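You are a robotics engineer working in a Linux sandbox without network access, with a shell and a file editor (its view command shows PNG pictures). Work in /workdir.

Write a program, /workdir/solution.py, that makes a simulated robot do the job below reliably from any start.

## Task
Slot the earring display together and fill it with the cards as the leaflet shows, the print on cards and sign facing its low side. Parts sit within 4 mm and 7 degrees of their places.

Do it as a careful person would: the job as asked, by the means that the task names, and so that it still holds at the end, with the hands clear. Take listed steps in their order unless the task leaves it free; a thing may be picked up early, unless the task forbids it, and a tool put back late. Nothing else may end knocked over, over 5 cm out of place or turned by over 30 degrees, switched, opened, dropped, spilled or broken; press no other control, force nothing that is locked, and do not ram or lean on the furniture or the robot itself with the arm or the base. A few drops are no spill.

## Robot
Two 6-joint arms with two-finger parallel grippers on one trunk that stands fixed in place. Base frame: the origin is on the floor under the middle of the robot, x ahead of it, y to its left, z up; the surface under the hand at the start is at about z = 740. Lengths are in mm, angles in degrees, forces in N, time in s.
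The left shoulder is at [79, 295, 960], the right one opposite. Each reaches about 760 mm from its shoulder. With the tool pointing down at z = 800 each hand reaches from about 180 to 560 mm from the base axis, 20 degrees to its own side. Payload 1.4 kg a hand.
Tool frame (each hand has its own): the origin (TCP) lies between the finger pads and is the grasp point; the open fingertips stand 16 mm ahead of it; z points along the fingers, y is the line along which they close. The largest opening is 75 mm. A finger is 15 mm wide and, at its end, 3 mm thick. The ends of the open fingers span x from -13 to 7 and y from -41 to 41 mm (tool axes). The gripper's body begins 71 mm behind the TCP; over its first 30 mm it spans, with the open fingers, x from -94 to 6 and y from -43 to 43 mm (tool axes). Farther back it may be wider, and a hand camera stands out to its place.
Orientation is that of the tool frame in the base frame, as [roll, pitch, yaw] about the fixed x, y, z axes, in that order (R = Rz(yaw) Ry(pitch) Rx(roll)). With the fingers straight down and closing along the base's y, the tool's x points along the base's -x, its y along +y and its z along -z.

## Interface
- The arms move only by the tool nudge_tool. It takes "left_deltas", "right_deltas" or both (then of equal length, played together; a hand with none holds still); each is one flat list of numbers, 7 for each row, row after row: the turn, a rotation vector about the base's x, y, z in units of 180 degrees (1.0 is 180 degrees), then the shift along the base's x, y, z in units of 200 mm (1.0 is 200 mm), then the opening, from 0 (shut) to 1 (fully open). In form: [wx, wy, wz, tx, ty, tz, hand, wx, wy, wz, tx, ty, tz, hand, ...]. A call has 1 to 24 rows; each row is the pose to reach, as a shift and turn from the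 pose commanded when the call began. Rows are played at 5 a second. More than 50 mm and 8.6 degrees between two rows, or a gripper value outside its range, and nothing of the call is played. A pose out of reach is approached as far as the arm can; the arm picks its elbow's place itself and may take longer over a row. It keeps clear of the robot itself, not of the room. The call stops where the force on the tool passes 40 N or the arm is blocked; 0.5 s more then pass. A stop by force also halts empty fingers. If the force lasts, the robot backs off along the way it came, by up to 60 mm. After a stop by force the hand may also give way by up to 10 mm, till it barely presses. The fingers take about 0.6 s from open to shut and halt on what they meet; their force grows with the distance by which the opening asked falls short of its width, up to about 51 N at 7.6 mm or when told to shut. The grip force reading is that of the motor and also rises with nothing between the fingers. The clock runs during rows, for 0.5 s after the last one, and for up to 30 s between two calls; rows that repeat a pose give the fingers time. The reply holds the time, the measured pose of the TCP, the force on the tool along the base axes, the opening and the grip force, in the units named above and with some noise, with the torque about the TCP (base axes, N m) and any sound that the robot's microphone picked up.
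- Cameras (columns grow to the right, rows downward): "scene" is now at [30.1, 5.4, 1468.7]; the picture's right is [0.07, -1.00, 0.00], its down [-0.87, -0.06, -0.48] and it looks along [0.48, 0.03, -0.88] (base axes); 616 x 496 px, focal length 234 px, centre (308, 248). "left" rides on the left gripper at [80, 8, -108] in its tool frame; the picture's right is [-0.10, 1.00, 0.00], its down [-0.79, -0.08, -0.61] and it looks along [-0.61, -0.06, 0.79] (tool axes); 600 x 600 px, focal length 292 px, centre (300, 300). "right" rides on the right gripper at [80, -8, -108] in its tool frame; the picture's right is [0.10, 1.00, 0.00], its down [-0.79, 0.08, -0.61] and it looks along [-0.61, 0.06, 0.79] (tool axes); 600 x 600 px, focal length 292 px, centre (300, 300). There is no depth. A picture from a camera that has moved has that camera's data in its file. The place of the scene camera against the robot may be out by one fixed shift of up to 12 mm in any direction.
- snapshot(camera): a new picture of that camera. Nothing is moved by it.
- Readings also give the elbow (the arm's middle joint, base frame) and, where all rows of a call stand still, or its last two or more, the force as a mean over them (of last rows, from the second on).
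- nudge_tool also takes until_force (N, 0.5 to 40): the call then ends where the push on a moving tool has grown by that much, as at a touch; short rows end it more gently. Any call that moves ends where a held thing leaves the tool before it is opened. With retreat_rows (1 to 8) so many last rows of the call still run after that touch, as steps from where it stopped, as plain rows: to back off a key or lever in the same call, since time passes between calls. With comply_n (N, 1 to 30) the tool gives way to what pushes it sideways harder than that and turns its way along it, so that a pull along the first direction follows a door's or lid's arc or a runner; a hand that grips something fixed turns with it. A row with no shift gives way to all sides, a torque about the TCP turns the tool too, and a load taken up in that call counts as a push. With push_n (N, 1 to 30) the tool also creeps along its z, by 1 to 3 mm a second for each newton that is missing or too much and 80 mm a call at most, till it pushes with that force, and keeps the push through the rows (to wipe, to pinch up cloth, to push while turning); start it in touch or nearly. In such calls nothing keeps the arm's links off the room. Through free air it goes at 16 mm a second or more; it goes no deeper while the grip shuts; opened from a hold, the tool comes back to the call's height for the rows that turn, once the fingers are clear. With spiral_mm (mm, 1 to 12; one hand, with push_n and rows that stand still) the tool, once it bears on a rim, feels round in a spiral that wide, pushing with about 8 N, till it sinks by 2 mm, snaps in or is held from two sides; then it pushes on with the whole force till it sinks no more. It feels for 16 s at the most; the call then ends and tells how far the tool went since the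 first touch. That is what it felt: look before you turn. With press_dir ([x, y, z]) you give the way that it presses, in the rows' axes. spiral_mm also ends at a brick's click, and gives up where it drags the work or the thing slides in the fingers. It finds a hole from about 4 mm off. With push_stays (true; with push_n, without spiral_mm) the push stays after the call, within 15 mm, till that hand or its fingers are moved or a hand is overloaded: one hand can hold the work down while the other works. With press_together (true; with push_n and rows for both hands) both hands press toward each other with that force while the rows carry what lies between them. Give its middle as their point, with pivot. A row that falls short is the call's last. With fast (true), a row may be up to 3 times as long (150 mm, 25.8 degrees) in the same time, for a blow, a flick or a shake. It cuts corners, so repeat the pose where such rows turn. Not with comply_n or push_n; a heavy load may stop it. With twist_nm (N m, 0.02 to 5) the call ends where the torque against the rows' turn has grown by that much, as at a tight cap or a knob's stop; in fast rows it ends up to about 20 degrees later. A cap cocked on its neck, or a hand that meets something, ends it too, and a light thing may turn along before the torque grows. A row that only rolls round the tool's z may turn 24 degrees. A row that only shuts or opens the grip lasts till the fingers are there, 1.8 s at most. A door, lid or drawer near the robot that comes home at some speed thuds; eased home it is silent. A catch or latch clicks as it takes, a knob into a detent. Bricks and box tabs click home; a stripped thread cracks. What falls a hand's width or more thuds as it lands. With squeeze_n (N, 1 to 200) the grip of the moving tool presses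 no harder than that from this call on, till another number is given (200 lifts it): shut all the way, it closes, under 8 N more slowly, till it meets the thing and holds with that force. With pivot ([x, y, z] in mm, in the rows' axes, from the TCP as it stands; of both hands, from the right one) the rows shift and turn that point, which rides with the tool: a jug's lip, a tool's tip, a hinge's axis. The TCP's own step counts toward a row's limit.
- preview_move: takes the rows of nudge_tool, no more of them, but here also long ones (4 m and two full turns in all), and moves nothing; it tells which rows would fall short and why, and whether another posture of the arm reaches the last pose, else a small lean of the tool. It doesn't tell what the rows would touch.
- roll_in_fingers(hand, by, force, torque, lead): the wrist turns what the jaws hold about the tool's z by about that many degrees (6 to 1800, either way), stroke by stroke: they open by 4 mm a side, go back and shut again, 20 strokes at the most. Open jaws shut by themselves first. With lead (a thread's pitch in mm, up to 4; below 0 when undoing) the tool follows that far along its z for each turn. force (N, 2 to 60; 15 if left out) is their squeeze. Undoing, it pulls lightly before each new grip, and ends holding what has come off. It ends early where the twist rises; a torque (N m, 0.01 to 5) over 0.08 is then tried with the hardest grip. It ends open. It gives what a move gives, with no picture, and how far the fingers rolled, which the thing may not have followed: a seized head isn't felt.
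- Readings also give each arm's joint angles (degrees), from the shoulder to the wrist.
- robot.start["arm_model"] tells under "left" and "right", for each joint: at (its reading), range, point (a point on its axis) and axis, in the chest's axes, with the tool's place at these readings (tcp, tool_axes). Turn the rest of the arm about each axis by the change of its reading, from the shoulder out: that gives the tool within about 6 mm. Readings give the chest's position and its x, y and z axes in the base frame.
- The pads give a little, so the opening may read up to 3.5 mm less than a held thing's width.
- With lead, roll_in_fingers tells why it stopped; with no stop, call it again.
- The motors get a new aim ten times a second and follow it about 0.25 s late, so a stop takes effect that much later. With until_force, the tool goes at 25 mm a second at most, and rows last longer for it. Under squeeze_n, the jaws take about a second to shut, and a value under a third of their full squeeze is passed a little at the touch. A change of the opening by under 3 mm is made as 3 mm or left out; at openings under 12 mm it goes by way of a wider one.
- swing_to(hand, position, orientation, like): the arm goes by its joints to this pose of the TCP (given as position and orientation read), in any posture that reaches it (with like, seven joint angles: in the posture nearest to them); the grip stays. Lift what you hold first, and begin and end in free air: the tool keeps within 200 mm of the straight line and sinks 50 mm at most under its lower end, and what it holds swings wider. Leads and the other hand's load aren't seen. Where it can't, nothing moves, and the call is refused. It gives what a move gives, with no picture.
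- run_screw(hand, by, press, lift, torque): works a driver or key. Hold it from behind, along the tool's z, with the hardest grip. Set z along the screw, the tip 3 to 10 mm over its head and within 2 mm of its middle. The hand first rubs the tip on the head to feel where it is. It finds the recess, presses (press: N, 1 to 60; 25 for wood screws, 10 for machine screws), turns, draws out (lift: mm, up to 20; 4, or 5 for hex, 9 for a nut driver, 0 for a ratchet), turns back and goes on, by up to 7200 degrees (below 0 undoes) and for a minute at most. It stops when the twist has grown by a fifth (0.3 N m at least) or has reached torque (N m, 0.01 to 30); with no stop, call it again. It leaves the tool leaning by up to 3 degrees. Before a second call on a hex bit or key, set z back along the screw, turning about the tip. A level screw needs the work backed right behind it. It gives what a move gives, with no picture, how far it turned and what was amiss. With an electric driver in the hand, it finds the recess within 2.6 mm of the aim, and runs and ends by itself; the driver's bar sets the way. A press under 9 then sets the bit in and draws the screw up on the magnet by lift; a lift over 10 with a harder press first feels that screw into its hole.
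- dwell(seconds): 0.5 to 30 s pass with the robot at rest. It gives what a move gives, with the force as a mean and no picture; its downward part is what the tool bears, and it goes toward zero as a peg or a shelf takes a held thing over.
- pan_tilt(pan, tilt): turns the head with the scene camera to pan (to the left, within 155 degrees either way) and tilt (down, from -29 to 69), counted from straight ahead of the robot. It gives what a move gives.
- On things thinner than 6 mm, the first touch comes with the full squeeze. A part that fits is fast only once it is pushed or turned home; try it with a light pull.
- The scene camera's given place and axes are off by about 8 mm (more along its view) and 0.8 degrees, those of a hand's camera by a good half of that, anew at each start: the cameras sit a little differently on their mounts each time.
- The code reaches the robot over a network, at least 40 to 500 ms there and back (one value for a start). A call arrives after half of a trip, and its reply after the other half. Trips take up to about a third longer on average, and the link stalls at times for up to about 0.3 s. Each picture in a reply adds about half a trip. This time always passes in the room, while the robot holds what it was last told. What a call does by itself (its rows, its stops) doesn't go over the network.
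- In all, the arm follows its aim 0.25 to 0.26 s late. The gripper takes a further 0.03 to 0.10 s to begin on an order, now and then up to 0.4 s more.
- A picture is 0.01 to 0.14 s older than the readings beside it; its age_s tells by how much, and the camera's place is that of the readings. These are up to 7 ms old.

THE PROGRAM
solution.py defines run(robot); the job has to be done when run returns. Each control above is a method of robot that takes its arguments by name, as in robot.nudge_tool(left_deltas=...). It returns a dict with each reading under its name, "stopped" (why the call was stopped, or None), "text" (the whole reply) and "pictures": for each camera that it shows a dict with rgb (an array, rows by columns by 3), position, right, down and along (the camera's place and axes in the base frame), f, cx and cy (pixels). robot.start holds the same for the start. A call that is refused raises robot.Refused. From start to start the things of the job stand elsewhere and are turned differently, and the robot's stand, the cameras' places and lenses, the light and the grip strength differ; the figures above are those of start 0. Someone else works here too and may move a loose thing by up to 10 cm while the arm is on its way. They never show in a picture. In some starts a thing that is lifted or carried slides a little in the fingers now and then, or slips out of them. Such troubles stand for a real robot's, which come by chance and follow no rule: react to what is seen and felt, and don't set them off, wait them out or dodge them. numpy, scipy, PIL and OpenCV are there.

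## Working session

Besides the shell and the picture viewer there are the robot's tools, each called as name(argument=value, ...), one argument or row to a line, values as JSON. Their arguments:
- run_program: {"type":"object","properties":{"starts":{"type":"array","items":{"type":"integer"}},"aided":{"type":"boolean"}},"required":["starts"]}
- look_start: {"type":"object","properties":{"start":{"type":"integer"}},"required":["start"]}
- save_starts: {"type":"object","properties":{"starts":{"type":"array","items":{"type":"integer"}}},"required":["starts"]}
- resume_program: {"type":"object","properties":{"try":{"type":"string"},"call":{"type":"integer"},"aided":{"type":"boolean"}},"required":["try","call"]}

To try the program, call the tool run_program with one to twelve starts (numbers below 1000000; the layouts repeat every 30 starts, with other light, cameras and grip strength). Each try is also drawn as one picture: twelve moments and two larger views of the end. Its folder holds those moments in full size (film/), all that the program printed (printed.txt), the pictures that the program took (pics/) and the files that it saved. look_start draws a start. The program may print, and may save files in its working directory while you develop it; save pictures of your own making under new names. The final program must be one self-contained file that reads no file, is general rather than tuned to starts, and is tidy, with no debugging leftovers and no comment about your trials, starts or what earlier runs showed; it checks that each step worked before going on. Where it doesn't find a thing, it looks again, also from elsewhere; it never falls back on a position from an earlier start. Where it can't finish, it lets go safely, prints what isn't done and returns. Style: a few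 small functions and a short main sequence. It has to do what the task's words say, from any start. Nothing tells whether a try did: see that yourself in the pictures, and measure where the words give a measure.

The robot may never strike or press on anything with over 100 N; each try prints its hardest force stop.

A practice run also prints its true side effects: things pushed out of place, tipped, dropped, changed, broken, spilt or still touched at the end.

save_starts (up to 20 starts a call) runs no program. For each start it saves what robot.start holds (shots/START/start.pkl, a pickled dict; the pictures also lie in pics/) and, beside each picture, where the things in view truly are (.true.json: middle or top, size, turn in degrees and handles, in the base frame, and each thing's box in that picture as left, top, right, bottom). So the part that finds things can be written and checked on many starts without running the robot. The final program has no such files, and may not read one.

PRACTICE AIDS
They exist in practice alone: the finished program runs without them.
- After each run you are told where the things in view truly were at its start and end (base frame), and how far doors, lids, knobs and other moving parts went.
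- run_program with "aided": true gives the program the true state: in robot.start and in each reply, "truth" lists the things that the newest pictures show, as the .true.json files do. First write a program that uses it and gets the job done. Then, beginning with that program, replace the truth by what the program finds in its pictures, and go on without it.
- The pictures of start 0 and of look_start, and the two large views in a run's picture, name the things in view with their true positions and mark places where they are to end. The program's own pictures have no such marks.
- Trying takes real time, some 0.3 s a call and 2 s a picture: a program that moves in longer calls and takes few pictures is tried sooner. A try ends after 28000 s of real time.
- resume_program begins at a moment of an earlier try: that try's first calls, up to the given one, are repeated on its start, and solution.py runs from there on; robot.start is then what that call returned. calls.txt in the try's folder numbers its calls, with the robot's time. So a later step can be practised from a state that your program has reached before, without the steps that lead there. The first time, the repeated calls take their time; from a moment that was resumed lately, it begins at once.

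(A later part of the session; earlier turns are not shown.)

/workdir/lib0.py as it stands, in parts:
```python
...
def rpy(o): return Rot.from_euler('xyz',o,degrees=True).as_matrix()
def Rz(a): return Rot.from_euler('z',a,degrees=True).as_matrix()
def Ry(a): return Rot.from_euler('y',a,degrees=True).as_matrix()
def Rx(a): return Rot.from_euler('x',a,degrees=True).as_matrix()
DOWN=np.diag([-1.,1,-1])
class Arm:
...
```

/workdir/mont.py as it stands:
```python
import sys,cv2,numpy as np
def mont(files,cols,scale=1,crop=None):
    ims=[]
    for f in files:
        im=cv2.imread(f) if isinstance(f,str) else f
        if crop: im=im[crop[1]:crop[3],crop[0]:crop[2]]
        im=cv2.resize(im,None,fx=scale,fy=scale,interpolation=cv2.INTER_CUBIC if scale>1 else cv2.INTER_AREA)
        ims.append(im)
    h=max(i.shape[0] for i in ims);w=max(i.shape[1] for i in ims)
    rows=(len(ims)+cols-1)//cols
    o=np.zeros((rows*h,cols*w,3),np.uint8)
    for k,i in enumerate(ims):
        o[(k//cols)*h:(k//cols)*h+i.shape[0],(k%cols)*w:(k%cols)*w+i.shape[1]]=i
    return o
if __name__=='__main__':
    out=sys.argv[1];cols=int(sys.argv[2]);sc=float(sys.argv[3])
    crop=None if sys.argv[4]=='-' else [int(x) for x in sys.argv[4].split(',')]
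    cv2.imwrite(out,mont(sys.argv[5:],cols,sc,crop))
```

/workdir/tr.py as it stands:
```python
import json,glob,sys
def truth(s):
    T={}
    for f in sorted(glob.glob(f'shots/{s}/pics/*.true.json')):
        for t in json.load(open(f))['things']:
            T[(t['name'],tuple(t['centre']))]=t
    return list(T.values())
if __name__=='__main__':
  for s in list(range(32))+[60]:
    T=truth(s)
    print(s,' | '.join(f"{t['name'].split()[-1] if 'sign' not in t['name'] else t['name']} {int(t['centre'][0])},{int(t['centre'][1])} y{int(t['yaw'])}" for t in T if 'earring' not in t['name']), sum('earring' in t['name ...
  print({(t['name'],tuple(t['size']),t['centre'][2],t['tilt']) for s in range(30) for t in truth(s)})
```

run_program(
  starts=[0],
  aided=true,
)

```text
start 0: the program ran to its end; ended at 12 s after 10 calls; force stops 0; side effects: none; picture: runs/004_start0/film.png
truly, at the start (base frame, mm): display base middle [545.0, -68.0, 751.0], turned 180.0 degrees; stepped side middle [492.0, -315.0, 834.0], turned -119.0 degrees; stepped side middle [467.0, -361.0, 834.0], turned -119.0 degrees; slotted rail middle [368.0, 364.0, 749.0], turned 31.0 degrees; slotted rail middle [291.0, -85.0, 749.0], turned -82.0 degrees; slotted rail middle [366.0, -6.0, 749.0], turned -96.0 degrees; green earring card middle [510.0, 166.0, 775.0], turned -104.0 degrees; green earring card middle [471.0, 244.0, 775.0], turned -104.0 degrees; green earring card middle [550.0, 88.0, 775.0], turned -104.0 degrees; yellow earring card middle [438.0, 116.0, 775.0], turned -104.0 degrees; yellow earring card middle [583.0, 215.0, 775.0], turned -104.0 degrees; yellow earring card middle [527.0, 230.0, 775.0], turned -104.0 degrees; red earring card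 middle [567.0, 151.0, 775.0], turned -104.0 degrees; red earring card middle [494.0, 102.0, 775.0], turned -104.0 degrees; red earring card middle [454.0, 180.0, 775.0], turned -104.0 degrees; card holder middle [514.0, 165.0, 748.0], turned -104.0 degrees
truly, at the end (base frame, mm): display base middle [545.0, -68.0, 751.0], turned 180.0 degrees; slotted rail middle [368.0, 364.0, 749.0], turned 31.0 degrees; slotted rail middle [291.0, -85.0, 749.0], turned -82.0 degrees; slotted rail middle [366.0, -6.0, 749.0], turned -96.0 degrees; green earring card middle [510.0, 166.0, 775.0], turned -104.0 degrees; green earring card middle [471.0, 244.0, 775.0], turned -104.0 degrees; green earring card middle [550.0, 88.0, 775.0], turned -104.0 degrees; yellow earring card middle [438.0, 116.0, 775.0], turned -104.0 degrees; yellow earring card middle [583.0, 215.0, 775.0], turned -104.0 degrees; yellow earring card middle [527.0, 230.0, 775.0], turned -104.0 degrees; red earring card middle [567.0, 151.0, 775.0], turned -104.0 degrees; red earring card middle [494.0, 102.0, 775.0], turned -104.0 degrees; red earring card middle [454.0, 180.0, 775.0], turned -104.0 degrees; blue sign middle [517.0, -270.0, 768.0], turned 151.0 degrees; leaflet middle [783.0, -50.0, 873.0], turned -90.0 degrees; giftbox middle [345.0, 485.0, 748.0], turned -83.0 degrees
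tilt': 3, 'foot_top_z': [746.0, 804.0]}, {'name': 'yellow earring card', 'centre': [583.0, 215.0, 775.0], 'size': [42.0, 6.0, 58.0], 'yaw': -104.0, 'tilt': 3, 'foot_top_z': [746.0, 804.0]}, {'name': 'yellow earring card', 'centre': [527.0, 230.0, 775.0], 'size': [42.0, 6.0, 58.0], 'yaw': -104.0, 'tilt': 3, 'foot_top_z': [746.0, 804.0]}, {'name': 'red earring card', 'centre': [567.0, 151.0, 775.0], 'size': [42.0, 6.0, 58.0], 'yaw': -104.0, 'tilt': 3, 'foot_top_z': [746.0, 804.0]}, {'name': 'red earring card', 'centre': [494.0, 102.0, 775.0], 'size': [42.0, 6.0, 58.0], 'yaw': -104.0, 'tilt': 3, 'foot_top_z': [746.0, 804.0]}, {'name': 'red earring card', 'centre': [454.0, 180.0, 775.0], 'size': [42.0, 6.0, 58.0], 'yaw': -104.0, 'tilt': 3, 'foot_top_z': [746.0, 804.0]}, {'name': 'card holder', 'centre': [514.0, 165.0, 748.0], 'size': [194.0, 156.0, 16.0], 'yaw': -104.0, 'tilt': 0, 'foot_top_z': [740.0, 756.0]}]
go left t 2.2 cmd [300. 450. 980.] got [297.1, 450.3, 980.8] dR [0.7 0.  0.3] F [-2.0, -1.1, -1.4] q [-27.9, 9.4, 0.0, 94.1, 75.7, 90.5, -27.7] None [] 1.0
t: 2.2
left_position: [297.1, 450.3, 980.8]
left_orientation: [179.1, 0.5, -179.8]
left_force: [-2.0, -1.1, -1.4]
left_ft_torque: [0.01, 0.0, -0.01]
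left_gripper_width: 75.1
left_grip_force: 0.0
left_joint angles: [-27.9, 9.4, 0.0, 94.1, 75.7, 90.5, -27.7]
left_elbow: [116.0, 330.0, 1220.0]
right_position: [314.6, -114.7, 988.1]
right_orientation: [-179.9, 0.5, -179.7]
right_force: [-0.2, -0.3, -0.1]
right_ft_torque: [-0.01, -0.02, 0.0]
right_gripper_width: 75.1
right_grip_force: 0.1
right_joint angles: [32.0, 17.2, 0.0, 82.8, 79.6, 90.3, 31.8]
right_elbow: [143.1, -247.9, 1212.1]
left joints allow a turn about the tool's z of: [90.0, -150.0]
chest position: [-0.2, -0.1, 960.0]
chest axes: [[1.0, 0.0, 0.0], [0.0, 1.0, 0.0], [0.0, 0.0, 1.0]]
head pan, tilt: [4.0, 61.1]
go right t 4.3 cmd [ 450. -120.  980.] got [449.0, -119.8, 977.6] dR [-0.4  0.3 -0.2] F [1.0, 0.7, 0.1] q [25.5, 16.9, 0.0, 87.8, 45.9, 93.1, 4.9] None [] 0.9
go right t 6.4 cmd [560. -70. 980.] got [555.5, -72.9, 981.9] dR [-0.1  0.6  0.3] F [-2.1, -1.0, -0.8] q [27.7, 28.1, 0.0, 80.1, 23.7, 103.1, 11.5] None [] 0.8
go right t 8.4 cmd [640. -70. 960.] got [638.4, -69.5, 967.6] dR [ 0.4 -0.9 -0.3] F [-3.6, -1.3, -0.7] q [24.0, 47.7, 0.0, 52.4, 29.8, 100.9, 9.3] None [] 0.7
go right t 10.4 cmd [660. -70. 900.] got [658.0, -70.0, 907.3] dR [ 0.1 -0.3 -0.3] F [-2.8, -1.2, -1.1] q [23.1, 54.6, 0.0, 53.1, 22.8, 100.3, 8.7] None [] 0.7
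taken
```

```bash
cd /workdir; ls -R runs/004_start0; cat runs/004_start0/calls.txt | cut -c1-200; python3 mont.py v/a.png 2 1.4 - $(ls runs/004_start0/pics/*right.png | tail -4)
```

```text
runs/004_start0:
calls.txt
film
film.png
pics
printed.txt
solution.py

runs/004_start0/film:
00_0s.png
01_0s.png
02_6s.png
03_6s.png
04_6s.png
05_6s.png
06_11s.png
07_11s.png
08_11s.png
09_11s.png
10_12s.png
11_12s.png

runs/004_start0/pics:
000_left.json
000_left.png
000_right.json
000_right.png
000_scene.json
000_scene.png
003_right.json
003_right.png
006_right.json
006_right.png
008_right.json
008_right.png
010_right.json
010_right.png
011_scene.json
011_scene.png
1 2.2 s nudge_tool
2 4.3 s nudge_tool
3 4.6 s snapshot
4 6.4 s nudge_tool
5 6.8 s snapshot
6 8.4 s nudge_tool
7 8.8 s snapshot
8 10.4 s nudge_tool
9 10.7 s snapshot
10 11.3 s snapshot
```

View /workdir/v/a.png

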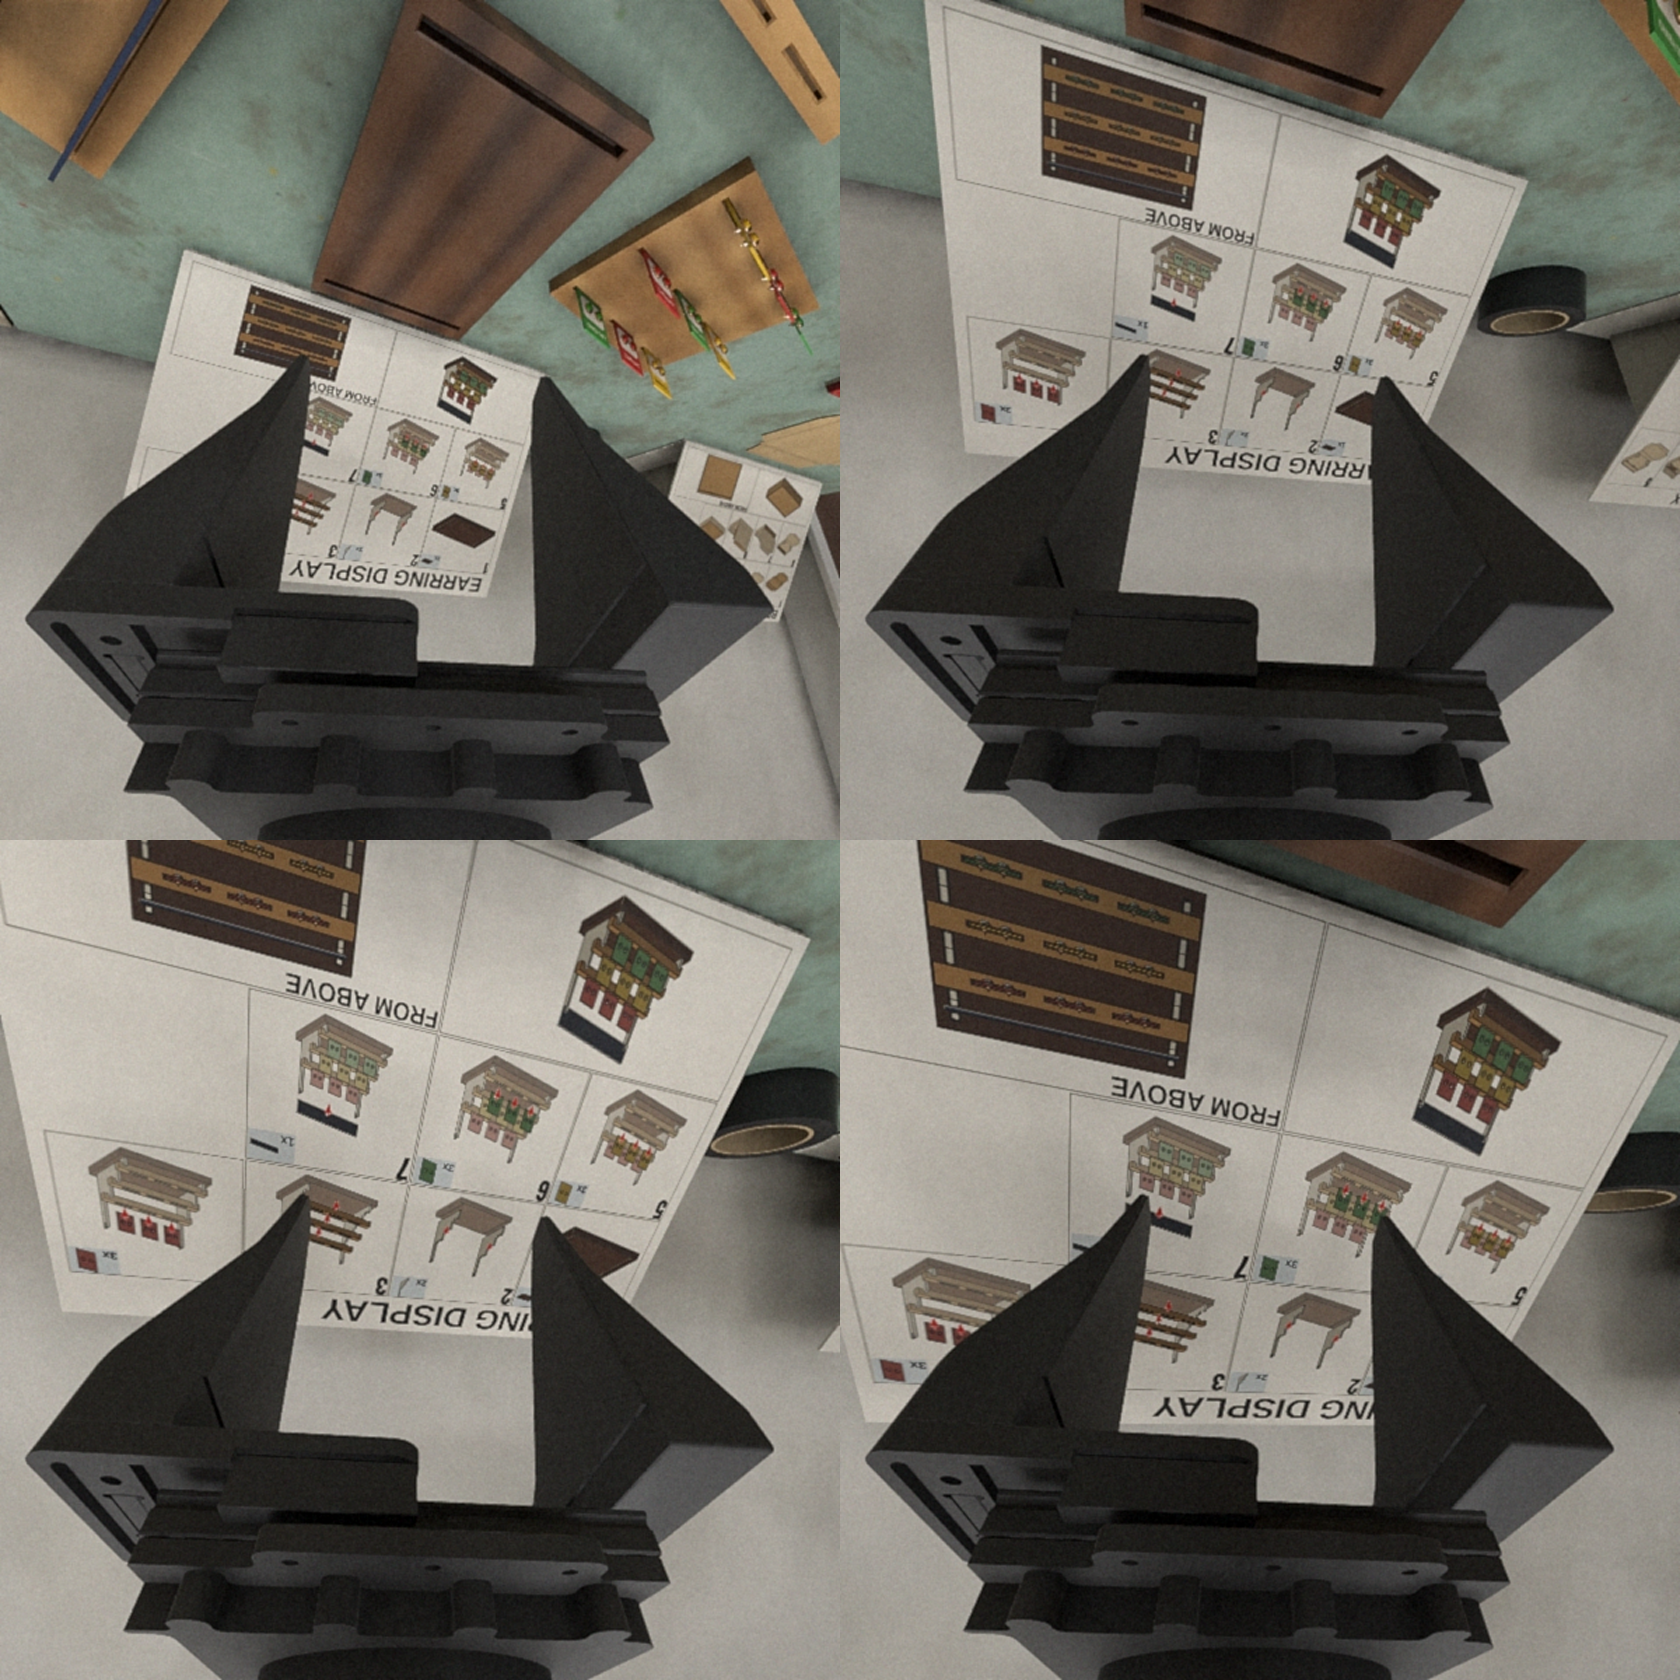

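View /workdir/runs/004_start0/film.png

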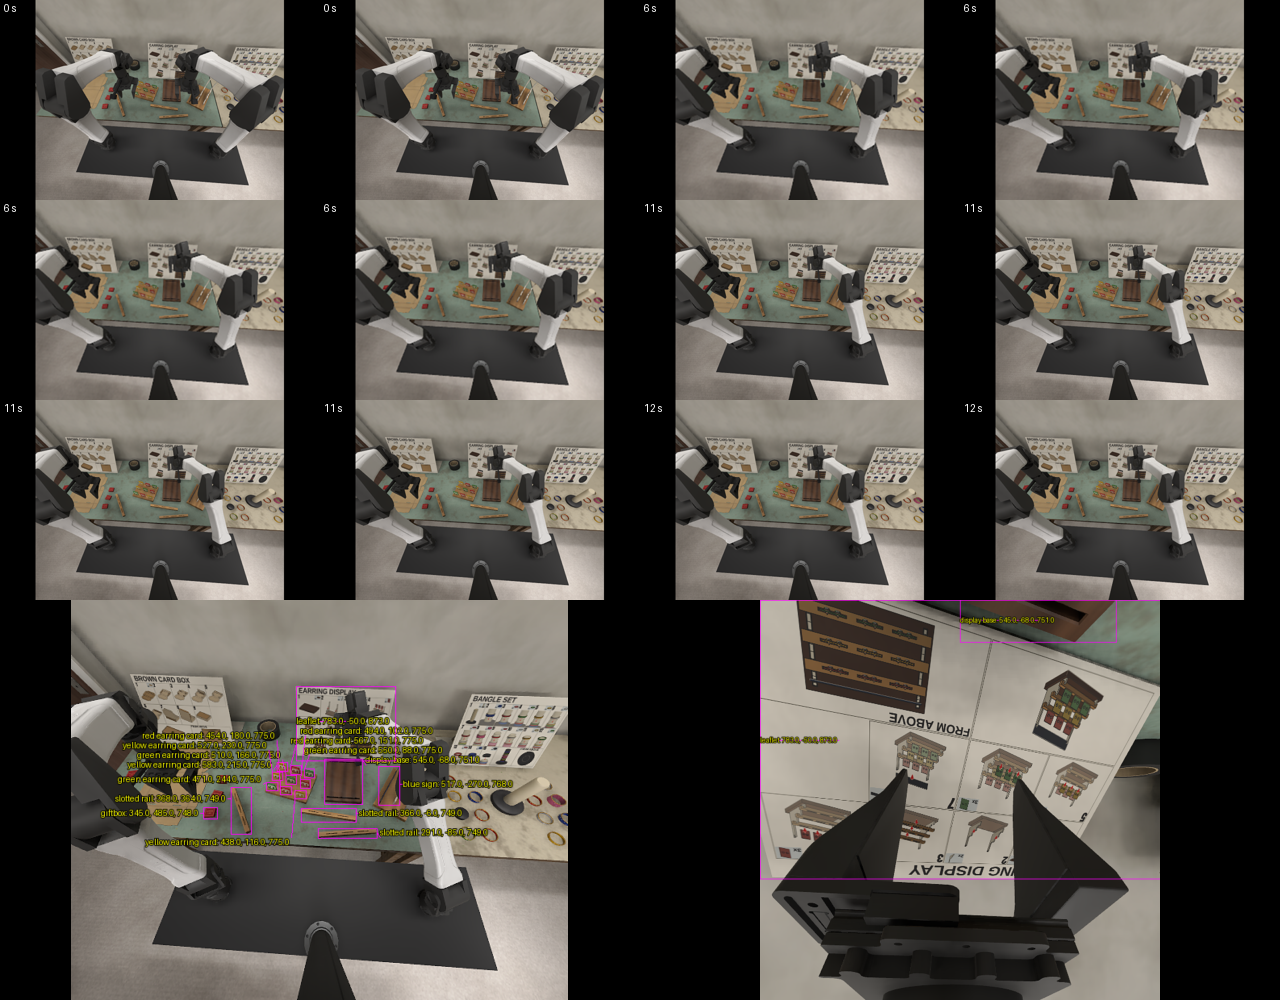

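```bash
cd /workdir; python3 - <<'E'
import cv2,numpy as np
a=cv2.imread('runs/004_start0/pics/008_right.png')[::-1,::-1][240:600]
b=cv2.imread('runs/004_start0/pics/010_right.png')[::-1,::-1][300:600]
cv2.imwrite('v/a.png',cv2.resize(np.vstack([a,b]),None,fx=2.6,fy=2.6,interpolation=cv2.INTER_CUBIC))
from mont import mont
ims=[]
for s in range(30):
    im=cv2.imread(f'shots/{s}/pics/000_scene.png')
    ims.append(im[30:230,200:440])
cv2.imwrite('v/b.png',mont(ims,6,1.3))
E
```

```text
(no output)
```

View /workdir/v/a.png

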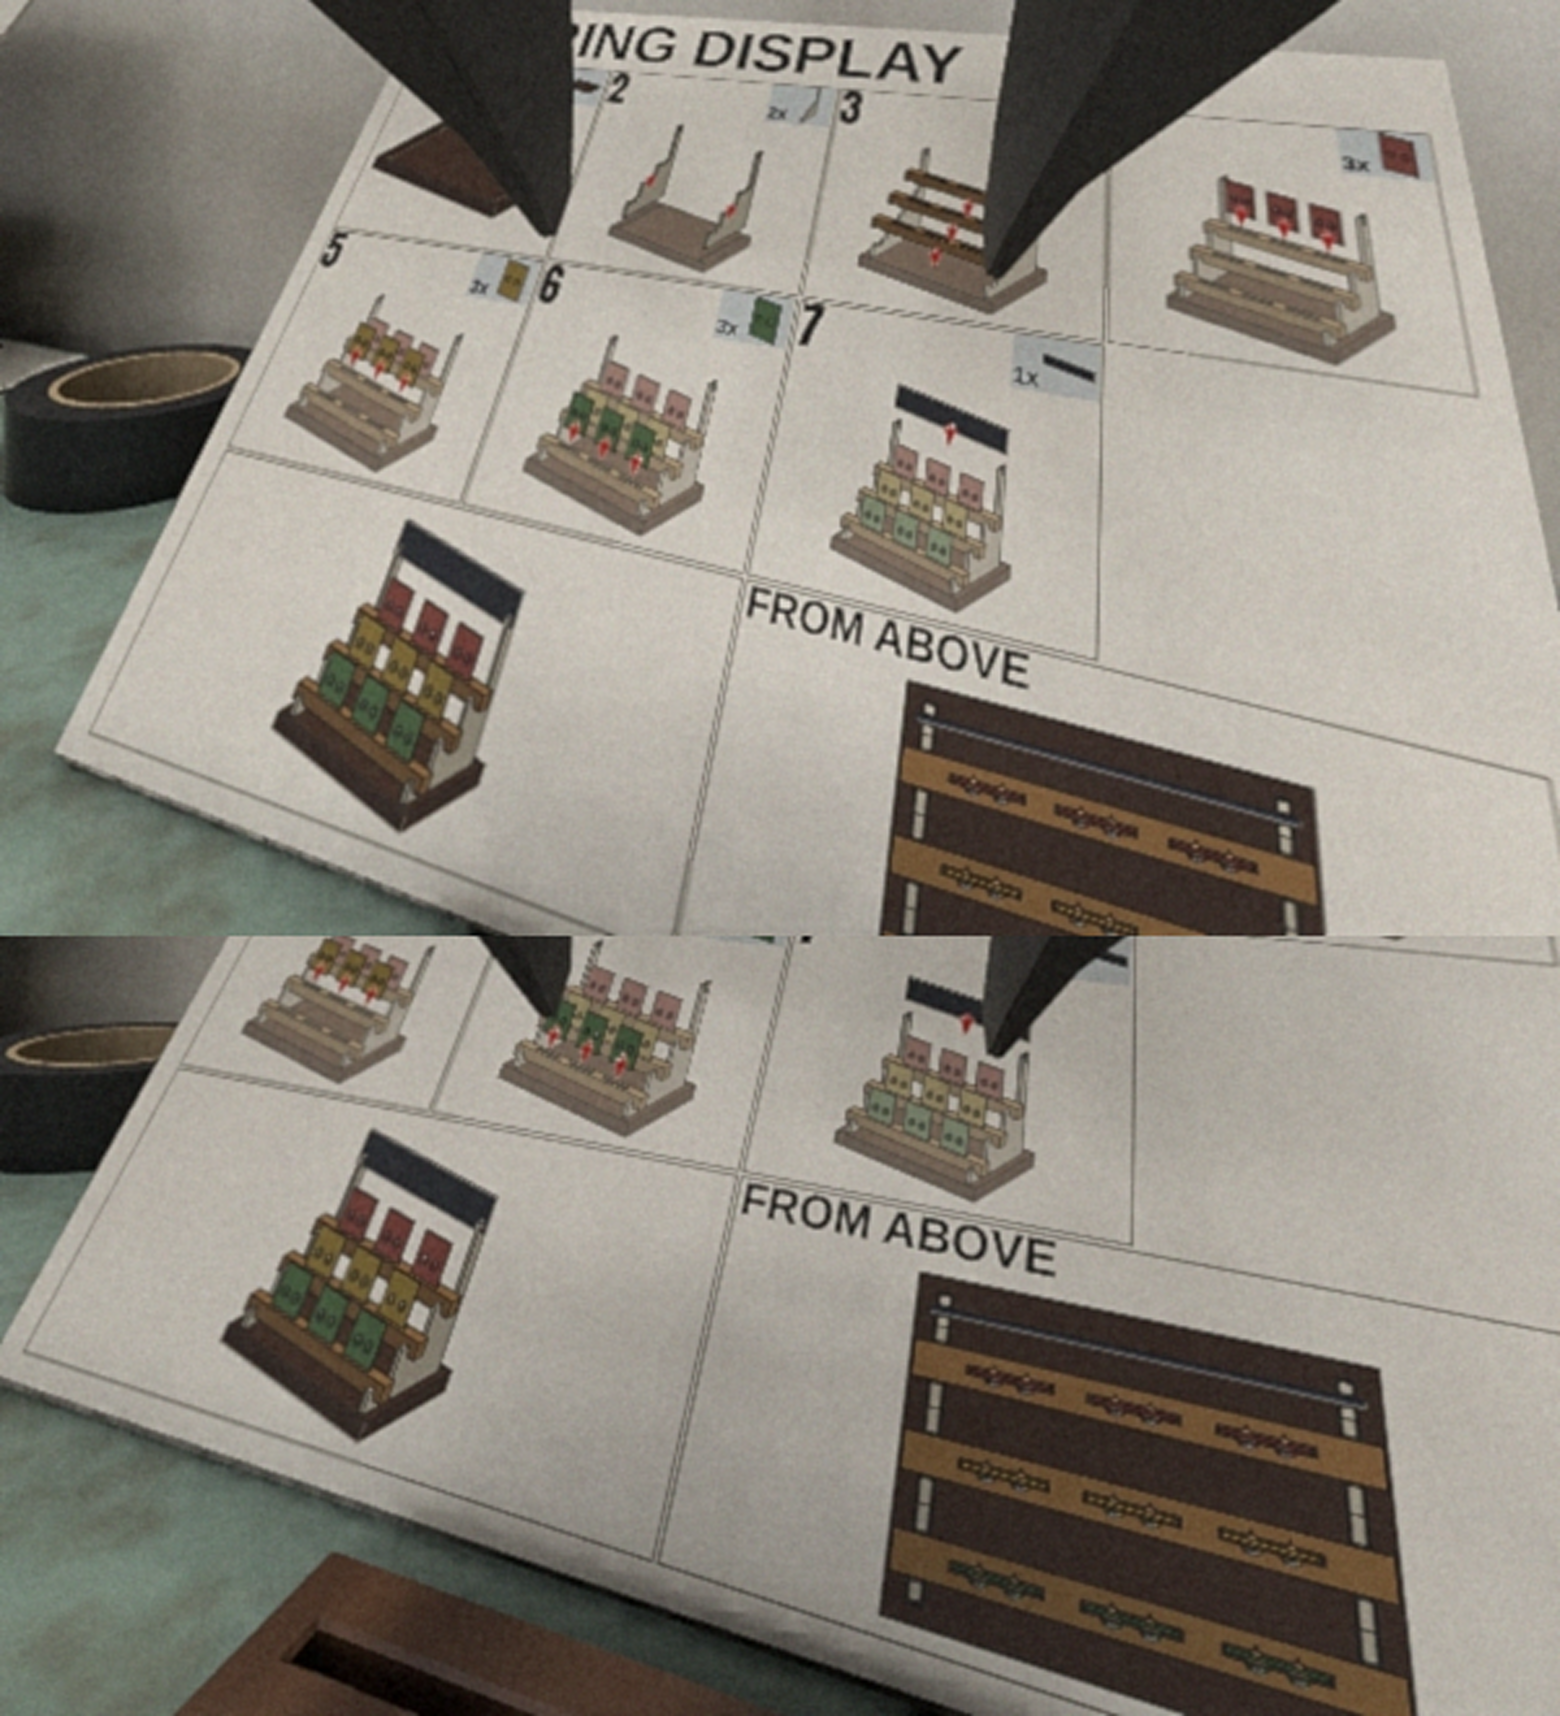

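View /workdir/v/b.png

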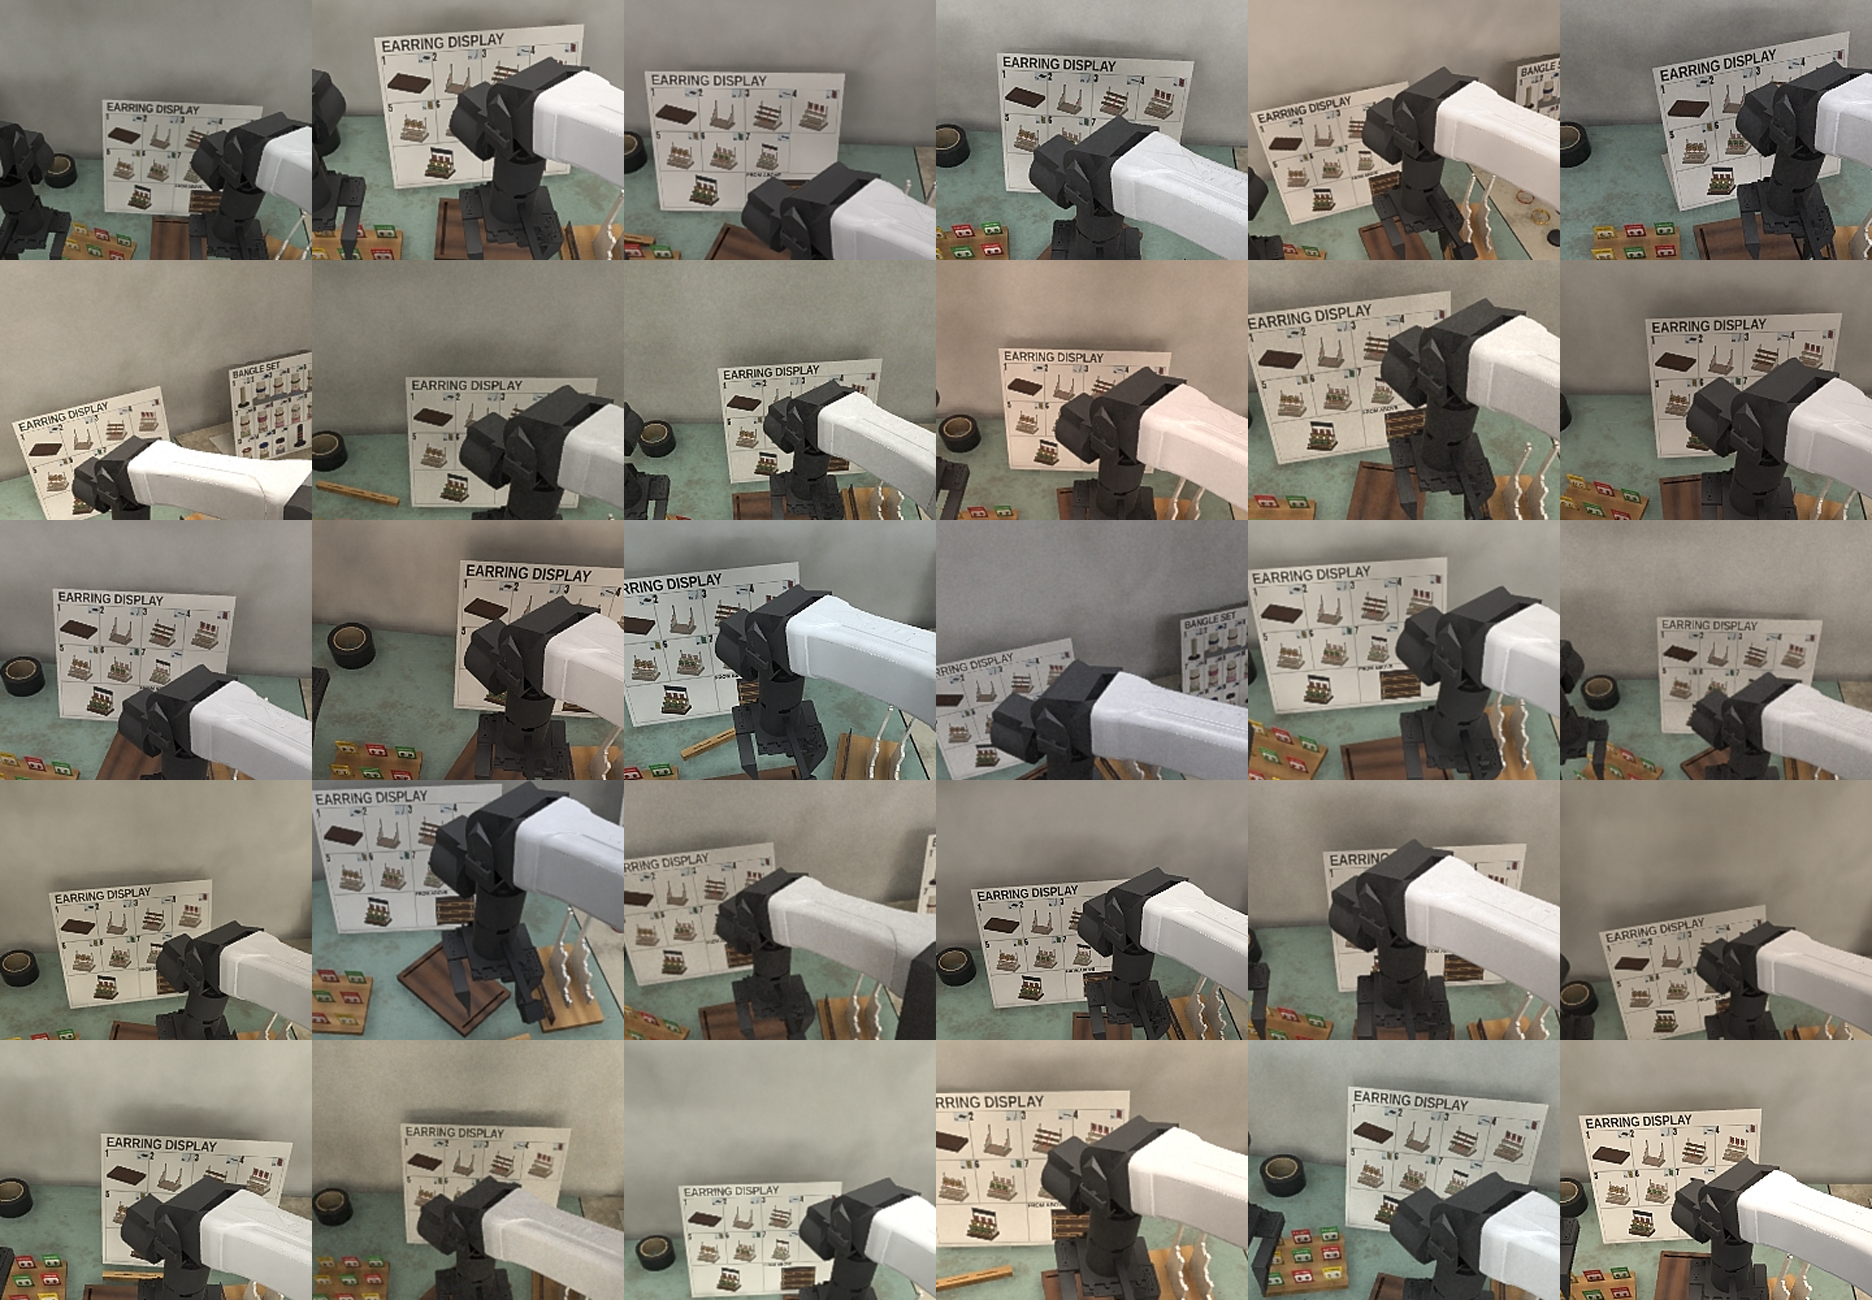

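```bash
cd /workdir; cat > kin.py <<'E'
import numpy as np,pickle
from scipy.spatial.transform import Rotation as Rot
from scipy.optimize import least_squares
from lib0 import *
class Kin:
    def __init__(s,start,n):
        m=start['arm_model'][n];I=[0,1,3,4,5,6]
        s.at=np.array(m['at'])[I];s.rng=np.array(m['range'])[I];s.pt=np.array(m['point'])[I];s.ax=np.array(m['axis'])[I]
        s.ax/=np.linalg.norm(s.ax,axis=1)[:,None]
        s.tcp=np.array(m['tcp']);s.R=np.array(m['tool_axes']).T;s.c=np.array(start['chest position'])
    def fk(s,q,full=False):
        R=np.eye(3);t=np.zeros(3);P=[];A=[]
        for i in range(6):
            P.append(R@s.pt[i]+t+s.c);A.append(R@s.ax[i])
            r=Rot.from_rotvec(s.ax[i]*(q[i]-s.at[i]),degrees=True).as_matrix()
            t=t+R@(s.pt[i]-r@s.pt[i]);R=R@r
        if full: return R@s.tcp+t+s.c,R@s.R,np.array(P),np.array(A)
        return R@s.tcp+t+s.c,R@s.R
    def ik(s,p,R,q0=None):
        def f(q):
            a,b=s.fk(q);return np.r_[a-p,3*Rot.from_matrix(b@R.T).as_rotvec(degrees=True)]
        r=least_squares(f,s.at if q0 is None else q0,bounds=(s.rng[:,0],s.rng[:,1]))
        return r.x,np.linalg.norm(r.fun)
S=pickle.load(open('shots/0/start.pkl','rb'))
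K={n:Kin(S,n) for n in('left','right')}
if __name__=='__main__':
    np.set_printoptions(precision=1,suppress=True,linewidth=200)
    print(K['right'].fk([23.1, 54.6, 53.1, 22.8, 100.3, 8.7])[0],[658.0, -70.0, 907.3])
    print(K['right'].fk([0,0,90,90,90,0],True))
    for z in (750,800,850,900,950,1000,1050):
        out=[]
        for r in range(100,800,20):
            q,e=K['right'].ik(np.array([60+r,-300,z]),DOWN)
            if e<.5: out.append(r)
        print(z,out[0],out[-1])
    for z in (750,850,900,950,1000):
      for pit in (15,30):
        out=[]
        for r in range(100,800,20):
            q,e=K['right'].ik(np.array([60+r,-300,z]),Ry(-pit)@DOWN)
            if e<.5: out.append(r)
        print(z,pit,out[0],out[-1])
E
python3 kin.py; python3 - <<'E'
import sys; sys.path.insert(0,'/workdir')
from tr import truth
for s in range(30):
    T=truth(s)
    print(s,[(t['centre'][:2],t['yaw']) for t in T if 'holder' in t['name']], sorted({t['yaw'] for t in T if 'earring' in t['name']}), end=' ')
    h=[t for t in T if 'holder' in t['name']]
    import numpy as np
    c=[t for t in T if 'earring' in t['name']]
    m=np.mean([t['centre'][:2] for t in c],0);a=np.radians(c[0]['yaw'])
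    L=sorted((round(((np.array(t['centre'][:2])-m)@[-np.sin(a),np.cos(a)])/58),round(((np.array(t['centre'][:2])-m)@[np.cos(a),np.sin(a)])/66),t['name'][0]) for t in c)
    print(m.round(),''.join(l[2] for l in L))
E
```

```text
[657.8 -70.3 907.4] [658.0, -70.0, 907.3]
(array([ 280.8, -300.1, 1043.7]), array([[-1., -0.,  0.],
       [-0.,  1., -0.],
       [-0.,  0., -1.]]), array([[  59.8, -300.1,  919.1],
       [  79.7, -300.1,  960. ],
       [  79.8, -300.1, 1224.1],
       [ 324.8, -300.1, 1284.1],
       [ 364.3, -300.1, 1210. ],
       [ 324.8, -300. , 1174.8]]), array([[ 0.,  0.,  1.],
       [ 0.,  1.,  0.],
       [ 0.,  1.,  0.],
       [ 0.,  1.,  0.],
       [-1.,  0.,  0.],
       [ 0., -0., -1.]]))
750 100 480
800 100 480
850 100 460
900 100 440
950 100 400
1000 100 340
0 [([514.0, 165.0], -104.0)] [-104.0] [510. 166.] gryygryrg
1 [] [-92.0] [469. 201.] gryygryrg
2 [] [-90.0] [497. 326.] gryygryrg
3 [] [-78.0] [444. 298.] gryygryrg
4 [] [-117.0] [506. 114.] gryygryrg
5 [] [-88.0] [441. 136.] gryygryrg
6 [] [-101.0] [528. 145.] gryygryrg
7 [] [-92.0] [501. 237.] gryygryrg
8 [] [-104.0] [411. 213.] gryygryrg
9 [] [-86.0] [431. 266.] gryygryrg
10 [] [-99.0] [452. 186.] gryygryrg
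11 [] [-107.0] [474. 217.] gryygryrg
12 [] [-97.0] [511. 319.] gryygryrg
13 [] [-88.0] [368. 235.] gryygryrg
14 [] [-90.0] [426. 200.] gryygryrg
15 [] [-69.0] [518. 125.] gryygryrg
16 [] [-114.0] [542. 209.] gryygryrg
17 [] [-117.0] [522. 235.] gryygryrg
18 [] [-83.0] [489. 183.] gryygryrg
19 [] [-106.0] [543. 173.] gryygryrg
20 [] [-121.0] [505. 222.] gryygryrg
21 [] [-90.0] [408. 179.] gryygryrg
22 [] [-108.0] [454. 200.] gryygryrg
23 [] [-94.0] [383. 196.] gryygryrg
24 [] [-82.0] [532. 318.] gryygryrg
25 [] [-87.0] [507. 279.] gryygryrg
26 [] [-87.0] [501. 182.] gryygryrg
27 [] [-89.0] [402. 210.] gryygryrg
28 [] [-73.0] [566. 296.] gryygryrg
29 [] [-83.0] [449. 247.] gryygryrgTraceback (most recent call last):
  File "/workdir/kin.py", line 35, in <module>
    print(z,out[0],out[-1])
            ~~~^^^
IndexError: list index out of range
```

```bash
cd /workdir; cat >> lib0.py <<'E'
SH={'left':np.array([60.,300,960]),'right':np.array([60.,-300,960])}
def ik(n,p,R):
    "joint angles (own signs) and margin in degrees"
    W=p-R@np.array([44.,0,166.3])-SH[n]
    q1=np.arctan2(W[1],W[0]);A=Rz(np.degrees(q1)).T@R
    z=A[:,2];q6=np.arcsin(np.clip(z[1],-1,1));s=np.arctan2(-z[2],z[0])
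    r=np.hypot(W[0],W[1])-20-74*np.cos(s);h=W[2]+74*np.sin(s)
    d=np.hypot(r,h);a,b=264.,252.24
    if d>a+b: return None,-(d-a-b)
    el=np.arccos((a*a+b*b-d*d)/(2*a*b));sh=np.arccos((a*a+d*d-b*b)/(2*a*d))
    q2=90-np.degrees(np.arctan2(h,r)+sh);q4=180-np.degrees(el)+13.76
    q5=np.degrees(s)-q2-q4+90
    B=(Ry(np.degrees(s)-90)@Rx(np.degrees(q6))@DOWN).T@A
    q7=np.degrees(np.arctan2(B[1,0],B[0,0]))
    q=np.array([np.degrees(q1),q2,q4,q5,np.degrees(q6),q7])
    return q,min(88-abs(q5),88-abs(q[4]),118-abs(q7),q4-14,175-q4,118-q2,q2+88)
def camtool(n):
    s=1 if n=='left' else -1
    al=np.array([-.607,-.06*s,.7925]);al/=np.linalg.norm(al)
    ri=np.array([-.1*s,.995,0]);ri-=al*(al@ri);ri/=np.linalg.norm(ri)
    return np.array([80,8*s,-108.]),np.c_[ri,np.cross(al,ri),al]
def lookat(n,target,az,el,dist,v=170,roll=0):
    "tool pose that shows target at picture row v, from direction az (heading), el (down)"
    c,Rc=camtool(n)
    ray=Rc@np.array([0,(v-300)/292,1]);ray/=np.linalg.norm(ray)
    a0=np.degrees(np.arctan2(-ray[0],ray[2]))
    d=Rz(az)@Ry(el)@np.array([1.,0,0])
    R=Rot.from_rotvec(d*roll,degrees=True).as_matrix()@Rz(az)@Ry(el-90+a0)@DOWN
    return np.array(target)-R@ray*dist-R@c,R
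E
python3 - <<'E'
from kin import *
np.set_printoptions(precision=1,suppress=True,linewidth=200)
for n in ('left','right'):
  for q in ([23.1, 54.6, 53.1, 22.8, 100.3, 8.7],[-20,30,80,60,60,-70]):
    p,R=K[n].fk(q);print(q,ik(n,p,R))
for z in (750,800,850,900,950,1000):
  o=[]
  for yaw in (0,90,115):
    o.append(max([r for r in range(100,800,5) if ik('right',np.array([60+r*np.cos(0),-300,z]),Rz(yaw)@DOWN)[1]>0]))
  print(z,o)
# views
for n,t,az,el,d in [('left',(447,-218,834),-90,10,170),('left',(447,-218,834),-80,20,200),('left',(447,-218,834),-70,30,200),('right',(443,-270,834),70,20,200),('right',(443,-270,834),90,30,200),('right',(443,-270,834),0,60,200)]:
    p,R=lookat(n,t,az,el,d);print(n,p,R[:,2],ik(n,p,R))
E
```

```text
[23.1, 54.6, 53.1, 22.8, 100.3, 8.7] (array([-23.1,  54.6,  53.2,  22.8,  10.3,  -8.7]), np.float64(39.18262014831601))
[-20, 30, 80, 60, 60, -70] (array([ 20. ,  30. ,  80.1,  60. , -30. ,  70. ]), np.float64(28.02852018844296))
[23.1, 54.6, 53.1, 22.8, 100.3, 8.7] (array([ 23.1,  54.5,  53.2,  22.7, -10.3,   8.7]), np.float64(39.212242883067695))
[-20, 30, 80, 60, 60, -70] (array([-20.,  30.,  80.,  60.,  30., -70.]), np.float64(27.989346181514904))
750 [490, 530, 550]
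800 [485, 525, 545]
850 [470, 515, 535]
900 [450, 495, 510]
950 [415, 455, 475]
1000 [350, 395, 415]
left [ 442.8 -181.6  893.8] [ 0.  -0.9 -0.4] (array([-42.2,  49.1,  76.1,  -2.2, -42.8,  23.8]), np.float64(45.183569222030535))
left [ 434.2 -165.7  909.4] [ 0.1 -0.8 -0.6] (array([-44.9,  43. ,  76.5,   9.5, -28.6,  21.2]), np.float64(59.356305754947684))
left [ 430.1 -181.8  917.6] [ 0.2 -0.7 -0.7] (array([-49.5,  48.8,  58.9,  27.7, -14.7,  14.5]), np.float64(44.88895359380272))
right [ 421.4 -319.2  909.4] [ 0.3  0.8 -0.6] (array([-21.5,  21.1, 104.6,  56.5,  56.4, -92.6]), np.float64(25.357693845970672))
right [ 439.5 -309.8  917.6] [ 0.   0.7 -0.7] (array([ -14.8,   33. ,   81.3,   80.8,   44.5, -110.9]), np.float64(7.055175962425011))
right [ 450.4 -266.5  926.3] [ 0.3  0.  -1. ] (array([ 5. , 21.4, 90.7, 51.5, -1.4,  4.8]), np.float64(36.512476769204426))
```

```bash
cd /workdir; cat >> lib0.py <<'E'
def fk(n,q):
    s=q[1]+q[2]+q[3]-90
    r=20+264*np.sin(np.radians(q[1]))+252.24*np.sin(np.radians(q[1]+q[2]-13.76))+74*np.cos(np.radians(s))
    h=264*np.cos(np.radians(q[1]))+252.24*np.cos(np.radians(q[1]+q[2]-13.76))-74*np.sin(np.radians(s))
    R=Rz(q[0])@Ry(s-90)@Rx(q[4])@DOWN@Rz(q[5])
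    return SH[n]+Rz(q[0])@np.array([r,0,h])+R@np.array([44,0,166.3]),R
def jgo(s,p,R,g=None,hold=2):
    g=s.g if g is None else g
    q0=ik(s.n,s.p,s.R)[0];q1,m=ik(s.n,np.array(p,float),R)
    if m<0: print('unreachable',p,m);return None
    n=1
    while True:
        P=[fk(s.n,q0+(q1-q0)*k/n) for k in range(n+1)]
        if all(np.linalg.norm(a[0]-b[0])<45 and Rot.from_matrix(a[1]@b[1].T).magnitude()<np.radians(8) for a,b in zip(P,P[1:])): break
        n+=1
    P=P[1:]+[P[-1]]*hold
    for i in range(0,len(P),20):
        rows=[]
        for a,b in P[i:i+20]: rows+=list(Rot.from_matrix(b@s.R.T).as_rotvec(degrees=True)/180)+list((a-s.p)/200)+[g]
        r=s.r.nudge_tool(**{s.n+'_deltas':[float(x) for x in rows]});s.p,s.R,s.g=a,b,g;s.last=r
        if r['stopped']: print('STOP',r['stopped'])
    print('jgo',s.n,'cmd',s.p.round(1),'err',(r[s.n+'_position']-s.p).round(1),'dR',Rot.from_matrix(rpy(r[s.n+'_orientation'])@s.R.T).as_rotvec(degrees=True).round(1),'F',r[s.n+'_force'])
    return r
Arm.jgo=jgo
LOG=[]
def snap(robot,cam,tag=''):
    r=robot.snapshot(camera=cam)
    LOG.append(dict(tag=tag,cam=cam,r=r));pickle.dump(LOG,open('log.pkl','wb'));return r
def view(A,t,az,el,d,v=170,roll=0,tag=''):
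    p,R=lookat(A.n,t,az,el,d,v,roll)
    if A.jgo(p,R) is not None: return snap(A.r,A.n,tag)
E
python3 - <<'E'
from lib0 import *
q=np.array([-20,30,80,60,-30,70.]);print(ik('left',*fk('left',q)))
E
cat lib0.py > solution.py; cat >> solution.py <<'E'
def run(robot):
    R=Arm(robot,'right');L=Arm(robot,'left')
    R.jgo([250,-480,1000],Rz(-30)@Ry(-10)@DOWN)
    snap(robot,'scene')
    view(L,(447,-218,820),-80,25,260,tag='side far')
    view(L,(447,-218,834),-85,8,210,v=130,tag='side')
    view(L,(420,-218,810),-85,8,150,v=100,tag='side low')
    view(L,(490,-218,890),-85,8,150,v=100,tag='side top')
    view(L,(484,-21,762),-30,70,260,tag='base')
    view(L,(381,-37,762),-60,85,170,v=150,tag='base slot')
    view(L,(323,190,758),0,85,200,v=150,tag='rail')
    view(L,(323,190,758),0,85,130,v=110,tag='rail')
    view(L,(323,190,758),0,35,190,v=150,tag='rail low')
    view(L,(375,266,780),0,35,190,v=150,tag='cards')
    view(L,(375,266,780),0,35,150,v=150,tag='cards')
    view(L,(431,266,780),0,85,200,v=150,tag='cards top')
    view(L,(431,266,780),-90,40,220,v=150,tag='cards side')
    L.jgo([300,400,1000],Rz(0)@Ry(-10)@DOWN)
    view(R,(443,-245,834),0,60,280,tag='sides')
    view(R,(443,-245,834),0,30,280,tag='sides')
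    view(R,(443,-270,820),70,35,270,tag='sides r')
E
```

```text
(array([-20.,  30.,  80.,  60., -30.,  70.]), np.float64(28.000000000000007))
```

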